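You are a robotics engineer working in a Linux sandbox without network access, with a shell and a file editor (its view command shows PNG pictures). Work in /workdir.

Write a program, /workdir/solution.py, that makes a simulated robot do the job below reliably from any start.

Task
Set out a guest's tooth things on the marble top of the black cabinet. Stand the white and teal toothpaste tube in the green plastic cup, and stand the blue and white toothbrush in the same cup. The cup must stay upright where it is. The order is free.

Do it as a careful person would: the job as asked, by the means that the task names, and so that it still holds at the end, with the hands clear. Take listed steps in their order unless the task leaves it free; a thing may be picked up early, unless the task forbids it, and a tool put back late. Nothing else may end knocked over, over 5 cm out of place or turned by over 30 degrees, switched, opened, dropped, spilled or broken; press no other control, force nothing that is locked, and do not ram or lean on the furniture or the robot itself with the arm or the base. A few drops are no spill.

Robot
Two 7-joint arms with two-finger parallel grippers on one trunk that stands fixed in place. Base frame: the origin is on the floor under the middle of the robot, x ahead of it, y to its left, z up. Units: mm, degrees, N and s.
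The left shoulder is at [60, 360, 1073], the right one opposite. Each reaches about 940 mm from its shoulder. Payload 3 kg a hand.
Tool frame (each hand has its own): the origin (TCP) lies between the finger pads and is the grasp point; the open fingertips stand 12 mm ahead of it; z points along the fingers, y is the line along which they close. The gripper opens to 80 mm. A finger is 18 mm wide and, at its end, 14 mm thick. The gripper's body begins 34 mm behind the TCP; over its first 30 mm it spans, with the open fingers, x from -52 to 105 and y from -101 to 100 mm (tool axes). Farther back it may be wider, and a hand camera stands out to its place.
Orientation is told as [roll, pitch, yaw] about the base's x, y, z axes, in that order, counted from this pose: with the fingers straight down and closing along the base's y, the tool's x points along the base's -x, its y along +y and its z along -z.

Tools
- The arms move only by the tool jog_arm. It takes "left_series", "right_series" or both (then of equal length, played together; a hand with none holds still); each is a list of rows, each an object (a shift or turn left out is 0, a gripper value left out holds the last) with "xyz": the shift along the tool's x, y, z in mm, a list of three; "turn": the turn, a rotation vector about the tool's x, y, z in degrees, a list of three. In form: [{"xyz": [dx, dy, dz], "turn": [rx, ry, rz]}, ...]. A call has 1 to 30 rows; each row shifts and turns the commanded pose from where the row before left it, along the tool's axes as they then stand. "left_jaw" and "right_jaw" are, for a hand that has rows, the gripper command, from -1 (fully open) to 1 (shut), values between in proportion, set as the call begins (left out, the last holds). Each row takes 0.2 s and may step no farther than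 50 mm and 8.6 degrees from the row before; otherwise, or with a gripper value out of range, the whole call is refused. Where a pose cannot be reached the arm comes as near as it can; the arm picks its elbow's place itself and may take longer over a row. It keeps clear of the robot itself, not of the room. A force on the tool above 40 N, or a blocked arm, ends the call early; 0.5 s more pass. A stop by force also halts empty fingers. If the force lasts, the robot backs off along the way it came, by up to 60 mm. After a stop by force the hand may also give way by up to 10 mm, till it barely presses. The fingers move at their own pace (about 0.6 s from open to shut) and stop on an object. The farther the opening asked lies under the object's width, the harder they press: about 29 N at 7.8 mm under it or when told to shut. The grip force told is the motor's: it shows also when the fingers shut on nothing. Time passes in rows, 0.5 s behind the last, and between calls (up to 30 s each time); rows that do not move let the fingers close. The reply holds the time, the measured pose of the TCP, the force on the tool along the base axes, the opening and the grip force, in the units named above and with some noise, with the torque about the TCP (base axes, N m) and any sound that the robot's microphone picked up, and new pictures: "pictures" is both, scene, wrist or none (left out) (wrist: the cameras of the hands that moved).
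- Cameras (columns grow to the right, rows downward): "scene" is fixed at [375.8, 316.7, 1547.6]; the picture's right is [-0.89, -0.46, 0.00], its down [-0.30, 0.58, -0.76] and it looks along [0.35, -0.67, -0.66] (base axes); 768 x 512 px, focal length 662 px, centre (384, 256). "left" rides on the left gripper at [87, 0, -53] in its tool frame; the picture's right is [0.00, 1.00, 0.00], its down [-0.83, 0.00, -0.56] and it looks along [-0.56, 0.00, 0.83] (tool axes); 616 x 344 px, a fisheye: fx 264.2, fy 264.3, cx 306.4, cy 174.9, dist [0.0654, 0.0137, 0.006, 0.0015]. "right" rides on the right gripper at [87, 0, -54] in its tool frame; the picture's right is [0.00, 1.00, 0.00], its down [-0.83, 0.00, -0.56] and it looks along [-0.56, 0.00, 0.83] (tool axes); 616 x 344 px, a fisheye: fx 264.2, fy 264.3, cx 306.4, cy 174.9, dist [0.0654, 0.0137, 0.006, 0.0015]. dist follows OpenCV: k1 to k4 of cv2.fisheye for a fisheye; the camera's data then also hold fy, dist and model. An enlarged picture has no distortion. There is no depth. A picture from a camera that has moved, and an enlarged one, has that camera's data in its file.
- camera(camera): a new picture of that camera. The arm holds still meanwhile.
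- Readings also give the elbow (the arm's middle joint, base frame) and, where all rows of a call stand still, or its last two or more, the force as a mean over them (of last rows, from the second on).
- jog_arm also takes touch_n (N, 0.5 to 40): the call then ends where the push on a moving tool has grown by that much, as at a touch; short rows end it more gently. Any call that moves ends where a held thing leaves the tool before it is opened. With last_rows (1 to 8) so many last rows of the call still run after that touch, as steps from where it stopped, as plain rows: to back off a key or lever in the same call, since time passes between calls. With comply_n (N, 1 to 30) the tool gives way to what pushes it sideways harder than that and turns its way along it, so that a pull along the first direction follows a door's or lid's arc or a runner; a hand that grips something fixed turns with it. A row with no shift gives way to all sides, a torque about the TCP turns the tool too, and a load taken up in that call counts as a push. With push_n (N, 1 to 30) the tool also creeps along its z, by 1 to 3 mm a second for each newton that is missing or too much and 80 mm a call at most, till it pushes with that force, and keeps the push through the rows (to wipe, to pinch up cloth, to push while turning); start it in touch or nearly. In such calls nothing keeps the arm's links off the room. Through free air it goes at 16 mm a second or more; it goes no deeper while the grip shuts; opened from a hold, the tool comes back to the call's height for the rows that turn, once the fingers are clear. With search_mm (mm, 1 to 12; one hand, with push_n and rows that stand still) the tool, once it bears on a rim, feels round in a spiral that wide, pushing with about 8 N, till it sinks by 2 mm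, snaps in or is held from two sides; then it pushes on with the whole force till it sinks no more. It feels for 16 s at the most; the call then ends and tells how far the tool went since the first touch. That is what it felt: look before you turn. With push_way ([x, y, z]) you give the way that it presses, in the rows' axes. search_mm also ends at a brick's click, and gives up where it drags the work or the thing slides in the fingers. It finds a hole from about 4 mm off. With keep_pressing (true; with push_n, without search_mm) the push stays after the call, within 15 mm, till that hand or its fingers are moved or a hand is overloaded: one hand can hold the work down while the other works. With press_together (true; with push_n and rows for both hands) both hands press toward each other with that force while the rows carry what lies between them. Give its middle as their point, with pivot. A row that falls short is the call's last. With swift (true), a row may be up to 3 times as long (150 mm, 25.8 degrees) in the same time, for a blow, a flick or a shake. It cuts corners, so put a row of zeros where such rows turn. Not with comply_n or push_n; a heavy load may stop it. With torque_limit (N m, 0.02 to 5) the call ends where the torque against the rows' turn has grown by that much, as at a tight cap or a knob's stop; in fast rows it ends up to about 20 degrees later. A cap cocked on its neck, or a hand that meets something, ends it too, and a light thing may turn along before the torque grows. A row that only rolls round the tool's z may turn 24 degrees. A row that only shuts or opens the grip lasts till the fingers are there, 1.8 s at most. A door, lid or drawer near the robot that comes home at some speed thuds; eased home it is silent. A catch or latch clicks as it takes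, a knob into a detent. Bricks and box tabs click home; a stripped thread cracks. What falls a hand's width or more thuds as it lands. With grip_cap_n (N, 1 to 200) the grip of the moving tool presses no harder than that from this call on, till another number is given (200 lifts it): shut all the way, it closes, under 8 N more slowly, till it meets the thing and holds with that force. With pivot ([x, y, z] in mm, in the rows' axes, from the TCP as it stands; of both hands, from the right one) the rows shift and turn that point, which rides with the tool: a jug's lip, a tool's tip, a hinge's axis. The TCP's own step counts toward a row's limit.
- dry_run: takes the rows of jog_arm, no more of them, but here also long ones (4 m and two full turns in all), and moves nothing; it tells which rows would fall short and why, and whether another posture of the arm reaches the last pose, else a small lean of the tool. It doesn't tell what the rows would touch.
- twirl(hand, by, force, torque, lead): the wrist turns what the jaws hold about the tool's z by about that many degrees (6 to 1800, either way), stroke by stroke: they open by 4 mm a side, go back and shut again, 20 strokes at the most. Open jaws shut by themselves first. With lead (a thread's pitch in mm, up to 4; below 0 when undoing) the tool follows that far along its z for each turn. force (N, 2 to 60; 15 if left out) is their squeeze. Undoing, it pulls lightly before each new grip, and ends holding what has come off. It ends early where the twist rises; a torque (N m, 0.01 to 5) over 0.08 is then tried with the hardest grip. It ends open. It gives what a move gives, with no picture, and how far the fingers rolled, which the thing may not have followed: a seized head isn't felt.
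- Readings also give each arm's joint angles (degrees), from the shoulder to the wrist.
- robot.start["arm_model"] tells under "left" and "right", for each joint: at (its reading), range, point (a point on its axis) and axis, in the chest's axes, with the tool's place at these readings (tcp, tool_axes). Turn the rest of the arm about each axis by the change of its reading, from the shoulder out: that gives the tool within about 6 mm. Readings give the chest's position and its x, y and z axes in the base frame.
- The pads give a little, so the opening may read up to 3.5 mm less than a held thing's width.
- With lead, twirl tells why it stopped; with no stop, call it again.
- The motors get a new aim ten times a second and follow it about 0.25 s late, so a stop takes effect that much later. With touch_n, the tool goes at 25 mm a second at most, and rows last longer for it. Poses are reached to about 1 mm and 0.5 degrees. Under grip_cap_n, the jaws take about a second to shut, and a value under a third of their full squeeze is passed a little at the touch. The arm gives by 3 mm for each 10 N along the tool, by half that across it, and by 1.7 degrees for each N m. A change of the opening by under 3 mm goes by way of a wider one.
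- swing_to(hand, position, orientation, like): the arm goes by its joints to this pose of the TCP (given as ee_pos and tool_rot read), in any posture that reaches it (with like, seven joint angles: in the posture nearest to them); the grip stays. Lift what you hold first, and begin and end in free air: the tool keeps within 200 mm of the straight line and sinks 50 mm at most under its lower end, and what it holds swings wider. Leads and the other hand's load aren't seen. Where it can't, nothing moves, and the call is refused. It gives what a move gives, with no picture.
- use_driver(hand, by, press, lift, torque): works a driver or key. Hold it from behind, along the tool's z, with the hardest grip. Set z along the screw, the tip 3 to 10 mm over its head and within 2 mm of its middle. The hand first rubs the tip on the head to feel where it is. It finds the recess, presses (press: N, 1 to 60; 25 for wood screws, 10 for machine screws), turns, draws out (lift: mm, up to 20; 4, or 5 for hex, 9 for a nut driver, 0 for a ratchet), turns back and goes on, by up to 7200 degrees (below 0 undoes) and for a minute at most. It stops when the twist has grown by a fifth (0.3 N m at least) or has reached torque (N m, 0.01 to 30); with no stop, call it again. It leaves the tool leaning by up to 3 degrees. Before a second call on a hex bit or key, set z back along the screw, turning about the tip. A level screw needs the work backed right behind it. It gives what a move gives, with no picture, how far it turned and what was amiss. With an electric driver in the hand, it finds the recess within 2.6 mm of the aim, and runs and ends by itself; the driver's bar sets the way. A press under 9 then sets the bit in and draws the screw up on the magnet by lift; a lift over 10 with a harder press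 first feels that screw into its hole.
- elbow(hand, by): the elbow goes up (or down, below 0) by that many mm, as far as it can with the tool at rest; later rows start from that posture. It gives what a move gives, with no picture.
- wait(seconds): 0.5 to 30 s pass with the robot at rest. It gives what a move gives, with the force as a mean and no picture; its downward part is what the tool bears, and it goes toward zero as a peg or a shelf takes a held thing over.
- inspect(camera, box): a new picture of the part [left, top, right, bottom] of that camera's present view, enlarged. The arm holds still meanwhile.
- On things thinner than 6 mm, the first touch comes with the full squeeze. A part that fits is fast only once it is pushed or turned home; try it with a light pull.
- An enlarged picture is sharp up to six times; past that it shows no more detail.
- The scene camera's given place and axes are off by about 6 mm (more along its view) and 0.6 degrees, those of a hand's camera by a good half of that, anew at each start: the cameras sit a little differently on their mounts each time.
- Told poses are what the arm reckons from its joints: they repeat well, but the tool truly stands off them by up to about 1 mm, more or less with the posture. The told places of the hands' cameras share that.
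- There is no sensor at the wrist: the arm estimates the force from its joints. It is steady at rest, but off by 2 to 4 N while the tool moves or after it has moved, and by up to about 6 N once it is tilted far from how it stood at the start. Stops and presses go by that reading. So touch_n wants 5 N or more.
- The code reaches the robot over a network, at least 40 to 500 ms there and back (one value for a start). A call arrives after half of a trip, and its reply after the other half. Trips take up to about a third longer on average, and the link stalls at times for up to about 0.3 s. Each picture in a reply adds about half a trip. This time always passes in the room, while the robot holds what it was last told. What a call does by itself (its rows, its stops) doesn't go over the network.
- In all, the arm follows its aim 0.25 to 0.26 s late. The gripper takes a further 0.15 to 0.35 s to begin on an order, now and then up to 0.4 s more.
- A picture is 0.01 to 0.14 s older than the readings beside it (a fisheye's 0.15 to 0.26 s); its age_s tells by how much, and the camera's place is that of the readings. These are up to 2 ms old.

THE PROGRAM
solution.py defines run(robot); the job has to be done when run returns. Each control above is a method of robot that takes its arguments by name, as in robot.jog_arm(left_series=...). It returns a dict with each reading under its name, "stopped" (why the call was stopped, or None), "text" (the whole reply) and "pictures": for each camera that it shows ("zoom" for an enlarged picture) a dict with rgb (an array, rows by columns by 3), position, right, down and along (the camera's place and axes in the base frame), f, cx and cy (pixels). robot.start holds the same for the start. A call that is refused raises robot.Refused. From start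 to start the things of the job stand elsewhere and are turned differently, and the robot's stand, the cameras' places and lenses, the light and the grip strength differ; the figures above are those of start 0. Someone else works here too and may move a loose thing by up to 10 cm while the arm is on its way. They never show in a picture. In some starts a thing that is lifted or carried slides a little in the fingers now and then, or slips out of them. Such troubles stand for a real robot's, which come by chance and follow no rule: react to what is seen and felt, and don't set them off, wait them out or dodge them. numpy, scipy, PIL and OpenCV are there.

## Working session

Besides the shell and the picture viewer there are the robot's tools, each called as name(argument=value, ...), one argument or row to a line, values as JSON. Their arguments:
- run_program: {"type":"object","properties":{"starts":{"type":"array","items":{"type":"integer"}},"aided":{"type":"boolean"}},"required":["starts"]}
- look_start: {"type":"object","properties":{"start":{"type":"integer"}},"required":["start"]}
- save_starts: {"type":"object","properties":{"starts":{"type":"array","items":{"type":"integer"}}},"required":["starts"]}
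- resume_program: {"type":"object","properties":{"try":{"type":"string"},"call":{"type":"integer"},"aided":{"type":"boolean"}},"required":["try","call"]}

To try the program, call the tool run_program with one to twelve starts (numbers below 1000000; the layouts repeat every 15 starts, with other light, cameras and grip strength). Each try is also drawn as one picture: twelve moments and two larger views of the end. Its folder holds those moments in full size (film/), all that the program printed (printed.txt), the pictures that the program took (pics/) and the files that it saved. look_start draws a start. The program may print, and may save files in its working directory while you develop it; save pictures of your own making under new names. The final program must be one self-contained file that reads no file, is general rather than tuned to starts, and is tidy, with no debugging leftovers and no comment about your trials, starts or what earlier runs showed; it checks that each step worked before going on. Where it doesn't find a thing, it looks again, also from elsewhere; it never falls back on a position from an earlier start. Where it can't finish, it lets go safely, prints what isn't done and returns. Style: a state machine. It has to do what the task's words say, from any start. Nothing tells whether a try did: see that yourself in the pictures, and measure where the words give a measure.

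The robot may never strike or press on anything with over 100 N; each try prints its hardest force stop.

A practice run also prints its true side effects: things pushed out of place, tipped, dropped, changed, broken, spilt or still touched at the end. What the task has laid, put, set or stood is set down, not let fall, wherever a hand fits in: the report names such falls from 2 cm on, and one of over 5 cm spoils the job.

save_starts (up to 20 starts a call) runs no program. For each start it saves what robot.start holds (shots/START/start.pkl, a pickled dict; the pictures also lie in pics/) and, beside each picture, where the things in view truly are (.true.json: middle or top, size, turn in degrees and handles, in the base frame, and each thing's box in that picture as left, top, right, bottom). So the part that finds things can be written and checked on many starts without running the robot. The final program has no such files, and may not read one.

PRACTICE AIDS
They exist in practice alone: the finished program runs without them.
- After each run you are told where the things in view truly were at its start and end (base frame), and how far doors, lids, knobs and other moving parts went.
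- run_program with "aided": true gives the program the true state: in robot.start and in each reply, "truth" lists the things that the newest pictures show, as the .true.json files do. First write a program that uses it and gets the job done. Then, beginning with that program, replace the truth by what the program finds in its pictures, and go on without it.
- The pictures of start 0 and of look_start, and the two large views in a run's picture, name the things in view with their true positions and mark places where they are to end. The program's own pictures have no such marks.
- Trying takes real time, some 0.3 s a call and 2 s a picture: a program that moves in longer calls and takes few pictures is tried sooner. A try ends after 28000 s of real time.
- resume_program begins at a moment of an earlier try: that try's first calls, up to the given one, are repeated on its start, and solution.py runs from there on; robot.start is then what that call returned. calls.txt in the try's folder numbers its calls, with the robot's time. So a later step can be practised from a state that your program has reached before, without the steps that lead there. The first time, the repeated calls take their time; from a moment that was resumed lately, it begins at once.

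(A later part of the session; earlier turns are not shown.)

View /workdir/dev/v.png

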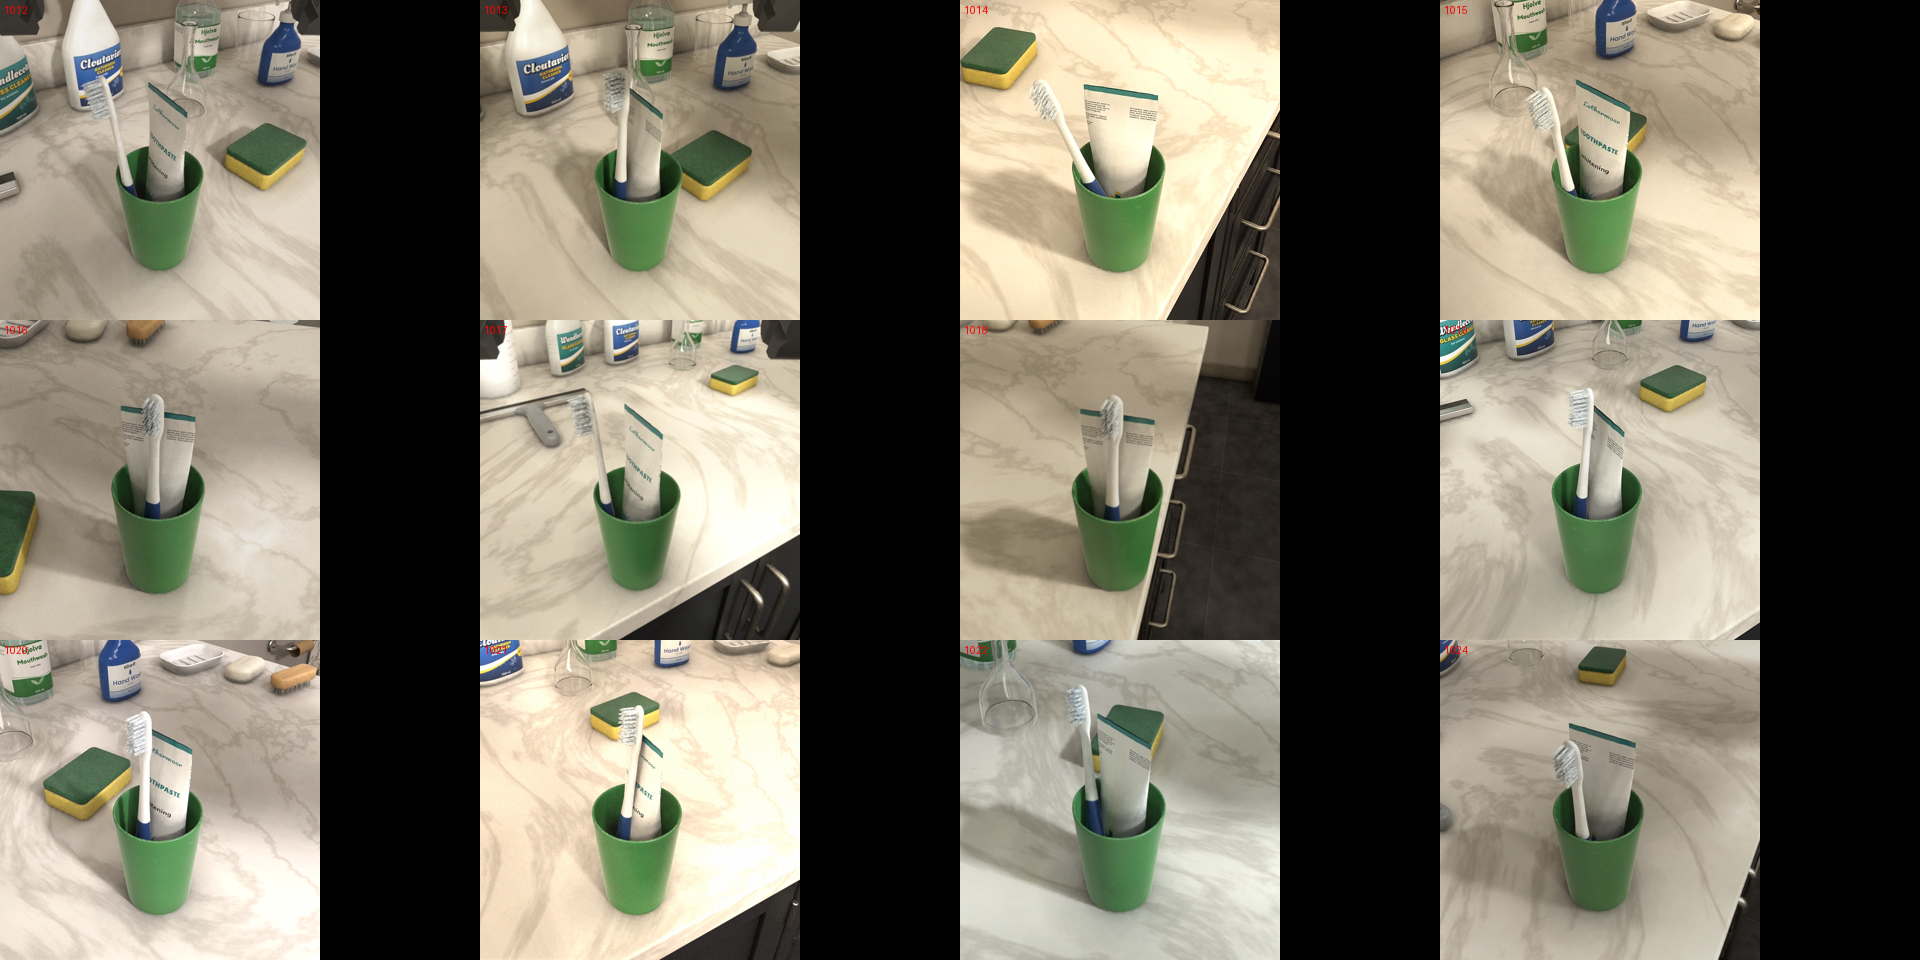

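View /workdir/runs/018_start1014/film.png

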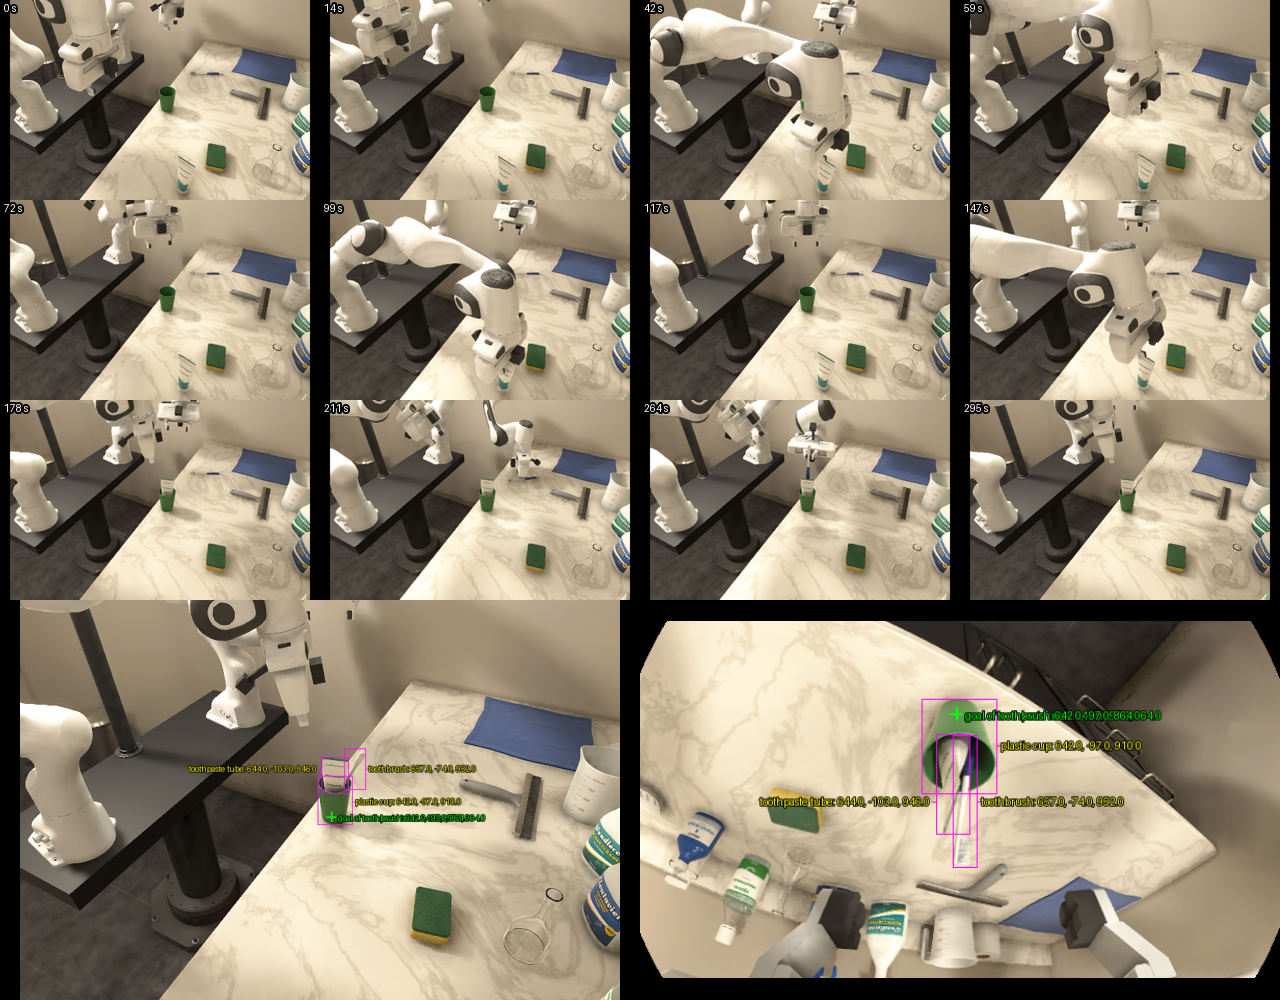

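```bash
cd /workdir && cut -c1-230 runs/018_start1014/calls.txt | sed -n 1,75p
```

```text
1 1.9 s jog_arm
2 2.9 s swing_to
3 3.2 s camera
4 6.0 s jog_arm
5 7.8 s swing_to
6 8.1 s camera
7 8.6 s camera
8 9.1 s camera
9 9.5 s camera
10 9.9 s camera
11 10.3 s inspect
12 10.9 s inspect
13 11.4 s inspect
14 11.9 s inspect
15 12.4 s inspect
16 12.9 s inspect
17 13.5 s inspect
18 14.2 s inspect
19 14.9 s inspect
20 15.7 s inspect
21 16.1 s inspect
22 16.8 s inspect
23 17.6 s inspect
24 20.8 s jog_arm
25 23.9 s jog_arm
26 24.2 s inspect
27 24.6 s inspect
28 27.9 s jog_arm
29 30.2 s jog_arm
30 30.5 s inspect
31 30.9 s inspect
32 36.5 s jog_arm
33 36.8 s inspect
34 37.2 s inspect
35 39.3 s jog_arm
36 42.4 s jog_arm
37 42.7 s inspect
38 43.1 s inspect
39 44.3 s jog_arm
40 47.9 s jog_arm
41 48.2 s inspect
42 48.6 s inspect
43 50.3 s jog_arm
44 52.4 s jog_arm
45 53.8 s jog_arm
46 56.0 s jog_arm
47 58.9 s jog_arm
48 60.7 s jog_arm
49 63.7 s jog_arm
50 64.0 s inspect
51 64.4 s inspect
52 65.3 s inspect
53 65.7 s inspect
54 66.5 s camera
55 66.9 s camera
56 67.3 s camera
57 67.7 s inspect
58 68.5 s inspect
59 69.2 s inspect
60 69.9 s inspect
61 72.1 s jog_arm
62 73.9 s jog_arm
63 74.2 s inspect
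64 74.6 s inspect
65 78.3 s jog_arm
66 80.2 s jog_arm
67 80.5 s inspect
68 80.9 s inspect
69 87.5 s jog_arm
70 87.9 s inspect
71 88.3 s inspect
72 90.1 s jog_arm
73 93.3 s jog_arm
74 93.6 s inspect
75 94.0 s inspect
```

```bash
cd /workdir && sed -n 960,1531p solution.py
```

```text
# ------------------------------------------------------------------------------------------------------------- robot

class Setback(Exception):
    """A step did not go as planned."""


class Rig:
    """The robot's readings and moves."""
    ROWS_A_CALL, ROW_TURN, EMPTY_BELOW = 30, 7 * DEG, 1.2

    def __init__(self, robot):
        self.robot, self.readings = robot, dict(robot.start)
        self.arms = {hand: Arm(robot.start, hand) for hand in HANDS}
        self.yaws = dict.fromkeys(HANDS, 0.0)
        self.shut = self.loaded = None          # the hand that was told to grip, and the one that still holds

    def tool(self, hand):
        axes = Rotation.from_euler("xyz", self.readings[f"{hand}_tool_rot"], degrees=True).as_matrix()
        return frame(axes @ FINGERS_DOWN, self.readings[f"{hand}_ee_pos"])

    def way(self, hand, pose=None):
        """The waypoint of a hand's present pose, or of one nearby."""
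        return waypoint(self.tool(hand) if pose is None else pose, self.yaws[hand])

    def joints(self, hand):
        return np.radians(self.readings[f"{hand}_joint angles"])

    def opening(self, hand):
        return self.readings[f"{hand}_opening"]

    def balls(self, hand):
        return self.arms[hand].balls(self.joints(hand), self.opening(hand))

    def jog(self, hand, rows, **options):
        """One call. Tells why it was stopped, if it was."""
        reply = self.robot.jog_arm(**{f"{hand}_series": rows}, **options)
        self.readings.update(reply)
        empty = self.opening(hand) < self.EMPTY_BELOW or "left the tool" in (reply["stopped"] or "")
        if empty and self.loaded == hand:
            self.loaded = None
            raise Setback("the fingers are empty")
        return reply["stopped"]

    def open(self, hand, opening):
        if self.shut == hand:
            self.shut = self.loaded = None
        if abs(self.opening(hand) - opening) > 2:
            self.jog(hand, [{}], **{f"{hand}_jaw": float(1 - 2 * opening / FULL_OPENING)})

    def grip(self, hand):
        self.shut = self.loaded = hand
        self.jog(hand, [{}], **{f"{hand}_jaw": 1.0})

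    def follow(self, hand, ways, stride=45.0, **options):
        """Move a hand through waypoints in rows of up to this length. Tells why it was stopped, if it was."""
        path = [self.way(hand)]
        for goal in ways:
            span = goal - path[-1]
            rows = max(np.linalg.norm(span[:3]) / stride, (np.linalg.norm(span[3:5]) + abs(span[5])) / self.ROW_TURN)
            path += list(np.linspace(path[-1], goal, int(np.ceil(rows)) + 1)[1:])
        for first in range(0, len(path) - 1, self.ROWS_A_CALL):
            part = np.array(path[first:first + self.ROWS_A_CALL + 1])
            rows = [{"xyz": step[:3, 3].tolist(), "turn": np.degrees(turn_vector(step[:3, :3])).tolist()}
                    for step in np.linalg.inv(pose_at(part[:-1])) @ pose_at(part[1:])]
            self.yaws[hand] = (part[:, 5].min() + part[:, 5].max()) / 2
            stopped = self.jog(hand, rows, **options)
            self.yaws[hand] = self.way(hand)[5]
            if stopped:
                return stopped
        return None

    def move(self, hand, ways, stride=45.0):
        """Follow waypoints through free air, and make sure that the hand arrives."""
        stopped = self.follow(hand, ways, stride)
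        miss = self.way(hand) - ways[-1]
        if stopped or np.linalg.norm(miss[:3]) > 15 or np.linalg.norm(miss[3:]) > 5 * DEG:
            raise Setback(f"the {hand} hand did not arrive ({stopped or 'it fell short'})")

    def shift(self, hand, by, stride=20.0, **options):
        return self.follow(hand, [self.way(hand, shifted(self.tool(hand), by))], stride, **options)

    def withdraw(self, hand, place):
        """Take a hand up and back to a place, fingers down, and its arm to a posture like the one it began with."""
        goal = np.r_[place, 0, 0, 0]
        risen = 0.75 * self.way(hand) + 0.25 * goal
        risen[2] = goal[2]
        self.open(hand, FULL_OPENING)
        self.follow(hand, [risen, goal])
        with suppress(self.robot.Refused):
            self.readings.update(self.robot.swing_to(hand=hand, position=goal[:3].tolist(), orientation=[0, 0, 0],
                                                     like=np.degrees(self.arms[hand].at).tolist()))
            self.yaws[hand] = 0.0

    def feel_down(self, hand, depth, beyond):
        """Go down by a depth and creep on beyond it. Gives how far short of the depth it touched, or None."""
        bottom, creep = self.tool(hand)[2, 3] - depth, 7.0 if beyond else 0.0
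        touched = (self.shift(hand, -max(depth - creep, 0) * UP, stride=5.0, touch_n=7)
                   or beyond and self.shift(hand, -(creep + beyond) * UP, stride=1.0, touch_n=5))
        return self.tool(hand)[2, 3] - bottom if touched else None


class Eyes:
    """The cameras. They keep the room's poses up to date."""
    CUP_LOST, CUP_NOISE, CUP_WITHIN = 100.0, 1.5, 640.0

    def __init__(self, rig, room):
        self.rig, self.room = rig, room
        self.lenses = {name: Camera.of(picture) for name, picture in rig.robot.start["pictures"].items()}
        self.mounts = {hand: np.linalg.inv(rig.tool(hand)) @ self.lenses[hand].pose for hand in HANDS}
        self.doubt = np.diag([self.CUP_LOST] * 2 + [AIM_ERROR] * 6) ** 2

    def camera(self, name):
        lens = self.lenses[name]
        return replace(lens, pose=self.rig.tool(name) @ self.mounts[name]) if name in HANDS else lens

    def screens(self, camera):
        centres, radii = (np.concatenate(part) for part in zip(*map(self.rig.balls, HANDS)))
        outside = np.linalg.norm(centres - camera.place, axis=1) > radii + 15
        return centres[outside], radii[outside]

    def wide_view(self, name):
        camera = self.camera(name)
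        return View(self.rig.robot.camera(camera=name)["pictures"][name]["rgb"], camera, self.screens(camera))

    def close_up(self, name, points, margin):
        """An enlarged view of some points and a margin round them."""
        camera = self.camera(name)
        pixels, spare = camera.project(points), margin * camera.scale(points.mean(axis=0))
        low = np.clip(pixels.min(axis=0) - spare, 0, camera.size - 60)
        high = np.clip(pixels.max(axis=0) + spare, low + 60, camera.size)
        picture = self.rig.robot.inspect(camera=name, box=np.r_[low, high].astype(int).tolist())["pictures"]["zoom"]
        return View(picture["rgb"], replace(Camera.of(picture), pose=camera.pose), self.screens(camera))

    def close_ups(self, thing, pose, margin, least_share=0.2, within=np.inf):
        """Enlarged views of a thing by those hands whose cameras are near enough and can see enough of it."""
        return {hand: self.close_up(hand, thing.outline(pose), margin)
                for hand, camera in zip(HANDS, map(self.camera, HANDS))
                if np.linalg.norm(thing.middle(pose) - camera.place) < within
                and share_seen(thing, pose, camera, self.screens(camera), self.room) > least_share}

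    def calibrate(self, hand):
        error = mount_error(self.wide_view(hand), self.rig.tool(hand), self.rig.opening(hand))
        self.mounts[hand] = self.mounts[hand] @ frame(np.eye(3), error)

    def find(self, things):
        """Look for things in all that the cameras see from where they are. The pose with the most support wins."""
        wide_views = {name: self.wide_view(name) for name in self.lenses}
        for thing in things:
            sightings = [identify(thing, [self.close_up(name, spot[None], 1.1 * thing.length)], self.room)
                         for name, view in wide_views.items() for spot in likely_spots(thing, view, self.room)]
            sightings = [sighting for sighting in sightings if sighting[0] is not None]
            if sightings:
                poses, qualities = map(np.array, zip(*sightings))
                agreement = np.exp(-cdist(thing.middle(poses), thing.middle(poses)) / 20)
                self.room.poses[thing] = poses[np.argmax(agreement @ qualities ** 3)]

    def find_again(self, thing):
        """Look closely at where a thing was. Tells whether it is there or close by; if not, its pose is forgotten."""
        views = self.close_ups(thing, self.room.poses.pop(thing), 80)
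        return self.room.note(thing, identify(thing, list(views.values()), self.room)[0])

    def follow_up(self, thing):
        """Fit a resting thing afresh. Gives how far it is from where it was; zero where no camera can see it."""
        before = self.room.poses[thing]
        views = list(self.close_ups(thing, before, 25).values())
        if not views:
            return 0.0
        pose, quality = fit(thing, before, views, self.room, 4 * LEVEL, 3 * DEG * UP)
        if quality < LIKELY:
            return np.inf
        self.room.poses[thing] = pose
        return np.linalg.norm(thing.middle(pose) - thing.middle(before))

    def in_hand(self, thing, hand, hold):
        """Fit a thing that may have slid or turned between the pads. Gives its pose in the tool's frame, or None."""
        tool = self.rig.tool(hand)
        views = list(self.close_ups(thing, tool @ hold, 45).values())
        swivels = frame(turn(np.outer(np.arange(-80, 81, 10) * DEG, [0, 1, 0])), np.zeros(3))
        slides = frame(np.eye(3), np.outer([0, -12, -24], UP))
        axes = tool[:3, :3].T
        pose = refit(thing, tool @ hold, tool @ swivels[:, None] @ hold @ slides, views, self.room,
                     axes * [[4], [1], [4]], axes * [[1], [6], [1]] * DEG, pivot=tool[:3, 3])
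        self.room.poses[thing] = tool @ hold if pose is None else pose
        return None if pose is None else np.linalg.inv(tool) @ pose

    def track_cup(self):
        """Measure the cup with each hand camera that has a good view of it. Tells whether one of them found it."""
        sightings = [(hand, view.camera, identify(CUP, [view], self.room)[0])
                     for hand, view in self.close_ups(CUP, self.room.poses[CUP], 100, 0.7, self.CUP_WITHIN).items()]
        sightings = [sighting for sighting in sightings if sighting[2] is not None]
        if sightings:
            self.weigh(sightings)
        return bool(sightings)

    def doubt_cup(self, by):
        self.doubt[:2, :2] += by ** 2 * np.eye(2)

    def weigh(self, sightings):
        """A Kalman step for the cup's place and for the small errors in the aim of the two hand cameras."""
        cup, effects, misses = self.room.poses[CUP], [], []
        for hand, camera, seen in sightings:
            ray = CUP.middle(seen) - camera.place
            swing = np.cross(ray, camera.pose[:3, :3].T)
            slip = (swing - np.outer(swing[:, 2], ray / ray[2]))[:, :2].T
            effects.append(np.hstack([np.eye(2)] + [slip * (hand == each) for each in HANDS]))
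            misses.append((seen - cup)[:2, 3])
        effect, miss = np.vstack(effects), np.concatenate(misses)

        def spread():
            return effect @ self.doubt @ effect.T + self.CUP_NOISE ** 2 * np.eye(len(miss))

        if miss @ np.linalg.solve(spread(), miss) > 20:
            self.doubt_cup(self.CUP_LOST)
        gain = self.doubt @ effect.T @ np.linalg.inv(spread())
        self.doubt -= gain @ effect @ self.doubt
        shift, *aims = np.split(gain @ miss, [2, 5])
        for hand, aim in zip(HANDS, aims):
            self.mounts[hand] = self.mounts[hand] @ frame(turn(aim), np.zeros(3))
        for thing in [CUP] + [thing for thing in THINGS if self.room.in_cup(thing)]:
            self.room.poses[thing] = shifted(self.room.poses[thing], shift @ LEVEL)

    def look_into_cup(self):
        """Note which of the things that are not known to be elsewhere stand in the cup."""
        room, cup = self.room, self.room.poses[CUP]
        candidates = [thing for thing in THINGS if thing not in room.poses or room.in_cup(thing)]
        floor = shifted(cup, CUP_FLOOR * UP)
        views = [self.close_up(hand, BRUSH.outline(floor), 50) for hand in HANDS if candidates]
        for thing in candidates:
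            pose = room.poses.pop(thing, floor)
            if thing is TUBE:
                pose = tube_in_cup(pose, views, room)
            elif not any(blue_in_cup(view, cup) for view in views):
                pose = None
            room.note(thing, pose)


# --------------------------------------------------------------------------------------------------------------- job

class State(Enum):
    SURVEY = auto()
    SEARCH = auto()
    CHECK = auto()
    LOCATE = auto()
    PLAN = auto()
    APPROACH = auto()
    GRIP = auto()
    CARRY = auto()
    AIM = auto()
    LOWER = auto()
    SET_ASIDE = auto()
    RELEASE = auto()
    RECOVER = auto()
    REGROUP = auto()
    END = auto()


class Job:
    """The state machine. Each state is a method of its name that does one step, checks it and gives the next state."""
    MOST_STEPS, MOST_TRIES, MOST_SWEEPS, MOST_AIMS = 400, 15, 3, 7
    CARRY_STRIDE = 25.0
    RESTS = ((420, 330), (370, 380), (450, 420))    # where a hand may wait: so far ahead and so far out to its side

    def __init__(self, robot):
        self.rig, self.room = Rig(robot), Room()
        self.eyes = Eyes(self.rig, self.room)
        self.thing = self.hand = self.route = self.places = self.slot = None
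        self.tries, self.sweeps, self.aims, self.looks = Counter(), Counter(), 0, 0
        self.last_seen, self.cup_home, self.rested = None, None, True

    def run(self):
        state = State.SURVEY
        for _ in range(self.MOST_STEPS):
            try:
                state = getattr(self, state.name.lower())()
            except (Setback, self.rig.robot.Refused) as trouble:
                print(f"{state.name}: {trouble}")
                state = State.END if state is State.SURVEY else State.RECOVER
            if state is State.END:
                break
        self.end()

    def survey(self):
        """Raise both hands in front of the counter, calibrate their cameras, and find its edge and the side wall."""
        room = self.room
        for number in range(len(self.RESTS)):
            for hand in HANDS:
                self.rest(hand, number)
                if number == 0:
                    self.eyes.calibrate(hand)
            view = self.eyes.wide_view("left")
            room.edge = room.edge or find_edge(view, room.top) or find_edge(self.eyes.wide_view("right"), room.top)
            room.wall = room.wall or find_wall(view)
            if room.edge and room.wall:
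                return State.SEARCH
        raise Setback("the counter's edge or the wall beside it is not to be seen")

    def search(self):
        """Look for what is missing: from here, where it was last seen, and then all along the counter."""
        room = self.room
        wanted = [thing for thing in (CUP,) + THINGS if thing not in room.poses and self.worth_trying(thing)]
        spots = [np.array([room.edge + 170, y, room.top]) for y in (0, 300, -300, room.wall - 160, -560)]
        for spot in [None] + [self.last_seen] * (self.last_seen is not None) + spots:
            if spot is not None:
                self.face(spot)
            self.eyes.find([thing for thing in wanted if thing not in room.poses])
            if all(thing in room.poses for thing in wanted):
                break
        self.sweeps.update(thing for thing in wanted if thing not in room.poses)
        if CUP in room.poses:
            return State.CHECK
        return State.SEARCH if self.worth_trying(CUP) else State.END

    def check(self):
        """Measure the cup, see what stands in it, and choose the thing to fetch next."""
        room = self.room
        self.face(room.poses[CUP][:3, 3] + 80 * UP)
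        if not self.eyes.track_cup():
            print("CHECK: the cup does not stand where it was seen")
            self.tries[CUP] += 1
            room.poses.clear()
            return State.SEARCH
        if self.cup_home is None:
            self.cup_home = room.poses[CUP][:3, 3]
        self.eyes.look_into_cup()
        self.thing = next((thing for thing in THINGS if not room.in_cup(thing) and self.worth_trying(thing)), None)
        if self.thing is None:
            return State.END
        return State.LOCATE if self.thing in room.poses else State.SEARCH

    def locate(self):
        """Measure the thing's pose from close by, with both cameras."""
        if not self.worth_trying(self.thing):
            return State.CHECK
        self.tries[self.thing] += 1
        self.last_seen = self.thing.middle(self.room.poses[self.thing])
        self.face(self.last_seen)
        return State.PLAN if self.eyes.find_again(self.thing) else State.SEARCH

    def plan(self):
        """Choose hand, grip and route, and post the other hand.

        A thing that cannot go straight into the cup, even from the arms' easy postures, is first moved into the open.
        """
        for levels, self.places in [(UPPER_LEVELS, places_in_cup)] + [(ANY_LEVEL, places_in_the_open)] * self.rested:
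            options = []
            for hand in HANDS:
                route = plan_fetch(self.routes(hand, NO_BALLS), self.thing, levels[self.thing], self.places)
                post = None if route is None else self.watching_post(hand, route)
                if post is not None:
                    options.append((route.cost + post.cost, hand, route, post))
            if options:
                _, hand, self.route, post = min(options)
                self.rig.move(OTHER[hand], post.ways[1:])
                self.eyes.track_cup()
                self.hand = hand
                return State.APPROACH
            if self.rested and self.places is places_in_cup:
                self.room.awkward.append(self.thing.outline(self.room.poses[self.thing]))
        print(f"PLAN: no free way to the {self.thing.name}")
        return State.REGROUP

    def approach(self):
        """Bring the open fingers over the thing, and correct their place by a fresh look."""
        rig, hand, route = self.rig, self.hand, self.route
        rig.open(hand, opening_for(route.width, APPROACH_PLAY))
        rig.move(hand, route.ways[1:HOVERING + 1])
        if self.eyes.follow_up(self.thing) > 12:
            raise Setback(f"the {self.thing.name} is no longer where it was")
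        rig.move(hand, [rig.way(hand, shifted(self.room.poses[self.thing] @ np.linalg.inv(route.hold), HOVER * UP))])
        return State.GRIP

    def grip(self):
        """Go down round the thing (to the counter, if it lies there), see that it is between the fingers, and shut."""
        rig, hand, name = self.rig, self.hand, self.thing.name
        to_counter = self.route.ways[GRIPPING, 2] < self.room.top + FINGER_TIP + 4
        short = rig.feel_down(hand, HOVER, beyond=8.0 * to_counter)
        if self.eyes.follow_up(self.thing) > 9:
            raise Setback(f"the {name} is not between the fingers")
        if short is not None and short > 4:
            self.room.blocked.append(rig.tool(hand)[:3, 3])
            raise Setback(f"the fingers met something on the way down to the {name}")
        rig.grip(hand)
        if abs(rig.opening(hand) - self.route.width) > 8:
            rig.open(hand, opening_for(rig.opening(hand), RELEASE_PLAY))
            raise Setback(f"what was gripped is not as wide as the {name}")
        return State.CARRY

    def carry(self):
        """Lift the thing and bring it beside the cup, upright."""
        to_cup, self.rested = self.places is places_in_cup, False
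        self.rig.move(self.hand, self.route.ways[GRIPPING + 1:(BESIDE if to_cup else LIFTED) + 1], self.CARRY_STRIDE)
        self.slot, self.aims = None, 0
        return State.AIM if to_cup else State.SET_ASIDE

    def aim(self):
        """See how the thing sits in the fingers and where the cup is, and correct until it is upright over its slot."""
        room, thing = self.room, self.thing
        self.aims += 1
        hold = self.eyes.in_hand(thing, self.hand, self.route.hold)
        if hold is None or self.aims > self.MOST_AIMS or not self.eyes.track_cup():
            print(f"AIM: the {thing.name} cannot be lined up with the cup")
            return State.SET_ASIDE
        self.route = replace(self.route, hold=hold)
        if self.slot is not None:
            miss = (room.poses[thing] - room.poses[CUP])[:3, 3] - self.slot
            if np.linalg.norm(miss[:2]) < 1.5 + 0.4 * self.aims and room.poses[thing][2, 2] > np.cos(3 * DEG):
                return State.LOWER
        if not self.bring_over(places_in_cup):
            print(f"AIM: the {thing.name} does not go into the cup as it is held")
            return State.SET_ASIDE
        self.slot = (self.route.goal - room.poses[CUP])[:3, 3]
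        return State.AIM

    def lower(self):
        """Lower the thing until the cup's floor bears it."""
        rig, hand = self.rig, self.hand
        over = rig.way(hand)
        short = rig.feel_down(hand, self.room.poses[self.thing][2, 3] - self.route.goal[2, 3], beyond=15.0)
        if short is not None and short < 18:
            return State.RELEASE
        print(f"LOWER: the {self.thing.name} did not come to rest on the cup's floor")
        rig.move(hand, [over], stride=10.0)
        self.slot = None
        return State.AIM

    def set_aside(self):
        """Set the held thing down on a free part of the counter."""
        self.room.poses[self.thing] = self.held_pose()
        if not (self.bring_over(places_in_the_open) or self.bring_over(places_on_one_end)):
            raise Setback(f"no free way to set the {self.thing.name} down")
        self.set_down()
        return State.RELEASE

    def release(self):
        """Open the fingers a little and draw them off the thing."""
        self.room.poses[self.thing] = self.held_pose()
        self.eyes.doubt_cup(3.0)
        self.let_go()
        return State.CHECK

    def recover(self):
        """After a setback: take the working hand up into free air, and look again."""
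        rig, room, hand = self.rig, self.room, self.hand
        if hand is None:
            return State.REGROUP
        if rig.loaded:
            self.tries[self.thing] += 1
            rig.shift(hand, max(TUBE.length + OVER_RIM - self.held_height(), 1.0) * UP)
            return State.SET_ASIDE if self.worth_trying(self.thing) else State.END
        lost = rig.shut == hand
        if lost:
            self.last_seen = np.r_[self.thing.middle(self.held_pose())[:2], room.top]
            del room.poses[self.thing]
        self.let_go()
        return State.CHECK if lost else State.LOCATE

    def regroup(self):
        """Bring both arms back to easy postures, for a fresh try from there."""
        for hand in sorted(HANDS, key=lambda each: OUTWARD[each] * self.rig.tool(each)[1, 3]):
            self.rest(hand, self.tries[self.thing])
        self.rested = True
        return State.CHECK if CUP in self.room.poses else State.SEARCH

    def end(self):
        """Leave nothing in the hands, and say what is not done."""
        room, troubles = self.room, (Setback, self.rig.robot.Refused)
        if self.rig.loaded:
            with suppress(*troubles):
                self.set_down()
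        if self.hand:
            with suppress(*troubles):
                self.let_go()
        undone = [f"the {thing.name} is not seen in the cup" for thing in THINGS if not room.in_cup(thing)]
        if CUP not in room.poses:
            undone.append("no upright cup is to be seen")
        elif self.cup_home is not None and np.linalg.norm(room.poses[CUP][:3, 3] - self.cup_home) > 30:
            undone.append("the cup no longer stands where it stood")
        print(f"Not done: {'; '.join(undone)}." if undone else "Done: the tube and the brush stand in the cup.")

    # Steps that several states share.

    def worth_trying(self, thing):
        return self.tries[thing] < self.MOST_TRIES and self.sweeps[thing] < self.MOST_SWEEPS

    def held_pose(self):
        return self.rig.tool(self.hand) @ self.route.hold

    def held_height(self):
        return self.thing.outline(self.held_pose())[:, 2].min() - self.room.top

    def routes(self, hand, keep_off):
        """The root of all routes of a hand: where it is now."""
        rig = self.rig
        hold = self.route.hold if rig.loaded == hand else np.eye(4)
        return Routes(rig.arms[hand], self.room, keep_off, rig.joints(hand)[None, None], rig.way(hand)[None, None],
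                      np.array([rig.opening(hand)]), hold[None], np.eye(4)[None], np.zeros(1))

    def rest(self, hand, number=0):
        ahead, out = self.RESTS[number % len(self.RESTS)]
        self.rig.withdraw(hand, [ahead, out * OUTWARD[hand], self.room.top + ABOVE_ALL + 80])

    def face(self, spot):
        """Turn both cameras on a spot, from the left and from the right, and a little differently each time."""
        swing, elevation = np.radians(((0, 50), (15, 44), (-15, 56))[self.looks % 3])
        self.looks += 1

        def route_of(hand):
            wanted = heading(np.arctan2(spot[1], spot[0]) * 0.7 - OUTWARD[hand] * 45 * DEG + swing)
            return plan_view(self.routes(hand, self.rig.balls(OTHER[hand])), self.eyes.mounts[hand], spot, elevation,
                             lambda camera: 14 * (1 - unit((spot - camera[:3, 3]) * [1, 1, 0]) @ wanted)).best()

        between = np.mean([self.rig.tool(hand)[1, 3] for hand in HANDS])
        for hand in HANDS if spot[1] > between else HANDS[::-1]:
            self.rig.open(hand, FULL_OPENING)
            route = route_of(hand)
            if route is None:
                self.rest(hand)
                route = route_of(hand)
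            if route is not None:
                self.rig.move(hand, route.ways[1:])

    def watching_post(self, hand, route):
        """A route of the other hand to where it is out of the way and sees the grip, the held thing and the cup."""
        room, thing, watcher = self.room, self.thing, OTHER[hand]
        spot, closing = room.poses[CUP][:3, 3] + 130 * UP, route.pose(OVER)[:3, 1]
        sights = ((thing, GRIPPING), (thing, BESIDE), (thing, OVER), (CUP, BESIDE), (CUP, OVER))
        weights = np.array([3, 6, 10, 15, 15])
        least_shares = np.array([0, 0.3, 0.45, 0.72, 0.72]) * (self.places is places_in_cup)
        scenes = []
        for what, at in sights:
            centres, radii = route.arm.balls(route.joints[at], route.width)
            where = room.poses[CUP] if what is CUP else route.pose(at) @ route.hold
            scenes.append((what, where, (centres, 1.2 * radii)))

        def rate(pose):
            camera = replace(self.eyes.lenses[watcher], pose=pose)
            shares = np.array([share_seen(what, where, camera, screens, room) for what, where, screens in scenes])
            askew = 1 - (unit((spot - camera.place) * [1, 1, 0]) @ closing) ** 2
            return weights @ (1 - shares) + 6 * askew if np.all(shares >= least_shares) else np.inf

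        swept = route.arm.balls(np.linspace(route.joints[:-1], route.joints[1:], 5), route.width)
        return plan_view(self.routes(watcher, self.rig.balls(hand)), self.eyes.mounts[watcher], spot, 32 * DEG,
                         rate).ending_clear_of(swept).best()

    def bring_over(self, places):
        """Carry the held thing over the best of some places. Tells whether there is a way to any."""
        route = plan_place(self.routes(self.hand, self.rig.balls(OTHER[self.hand])), self.thing, places).best()
        if route is not None:
            self.route = route
            self.rig.move(self.hand, route.ways[1:OVER + 1], self.CARRY_STRIDE)
        return route is not None

    def set_down(self):
        """Lower the held thing until the counter bears it, but not so far that the hand's body touches."""
        centres, radii = self.rig.balls(self.hand)
        clearance, height = (centres[:, 2] - radii)[BEHIND_FINGERS].min() - self.room.top, self.held_height()
        self.rig.feel_down(self.hand, height, beyond=np.clip(clearance - height - 2, 1, 90))

    def let_go(self):
        """Open the working hand, draw it back and raise it over the things."""
        rig, hand, self.hand = self.rig, self.hand, None
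        if rig.shut == hand:
            rig.open(hand, opening_for(rig.opening(hand), RELEASE_PLAY))
        if rig.tool(hand)[2, 3] < self.room.top + ABOVE_ALL:
            rig.shift(hand, way_out(rig.tool(hand)), stride=12.0)
            rig.shift(hand, max(self.room.top + ABOVE_ALL - rig.tool(hand)[2, 3], 0) * UP)


def run(robot):
    Job(robot).run()
```

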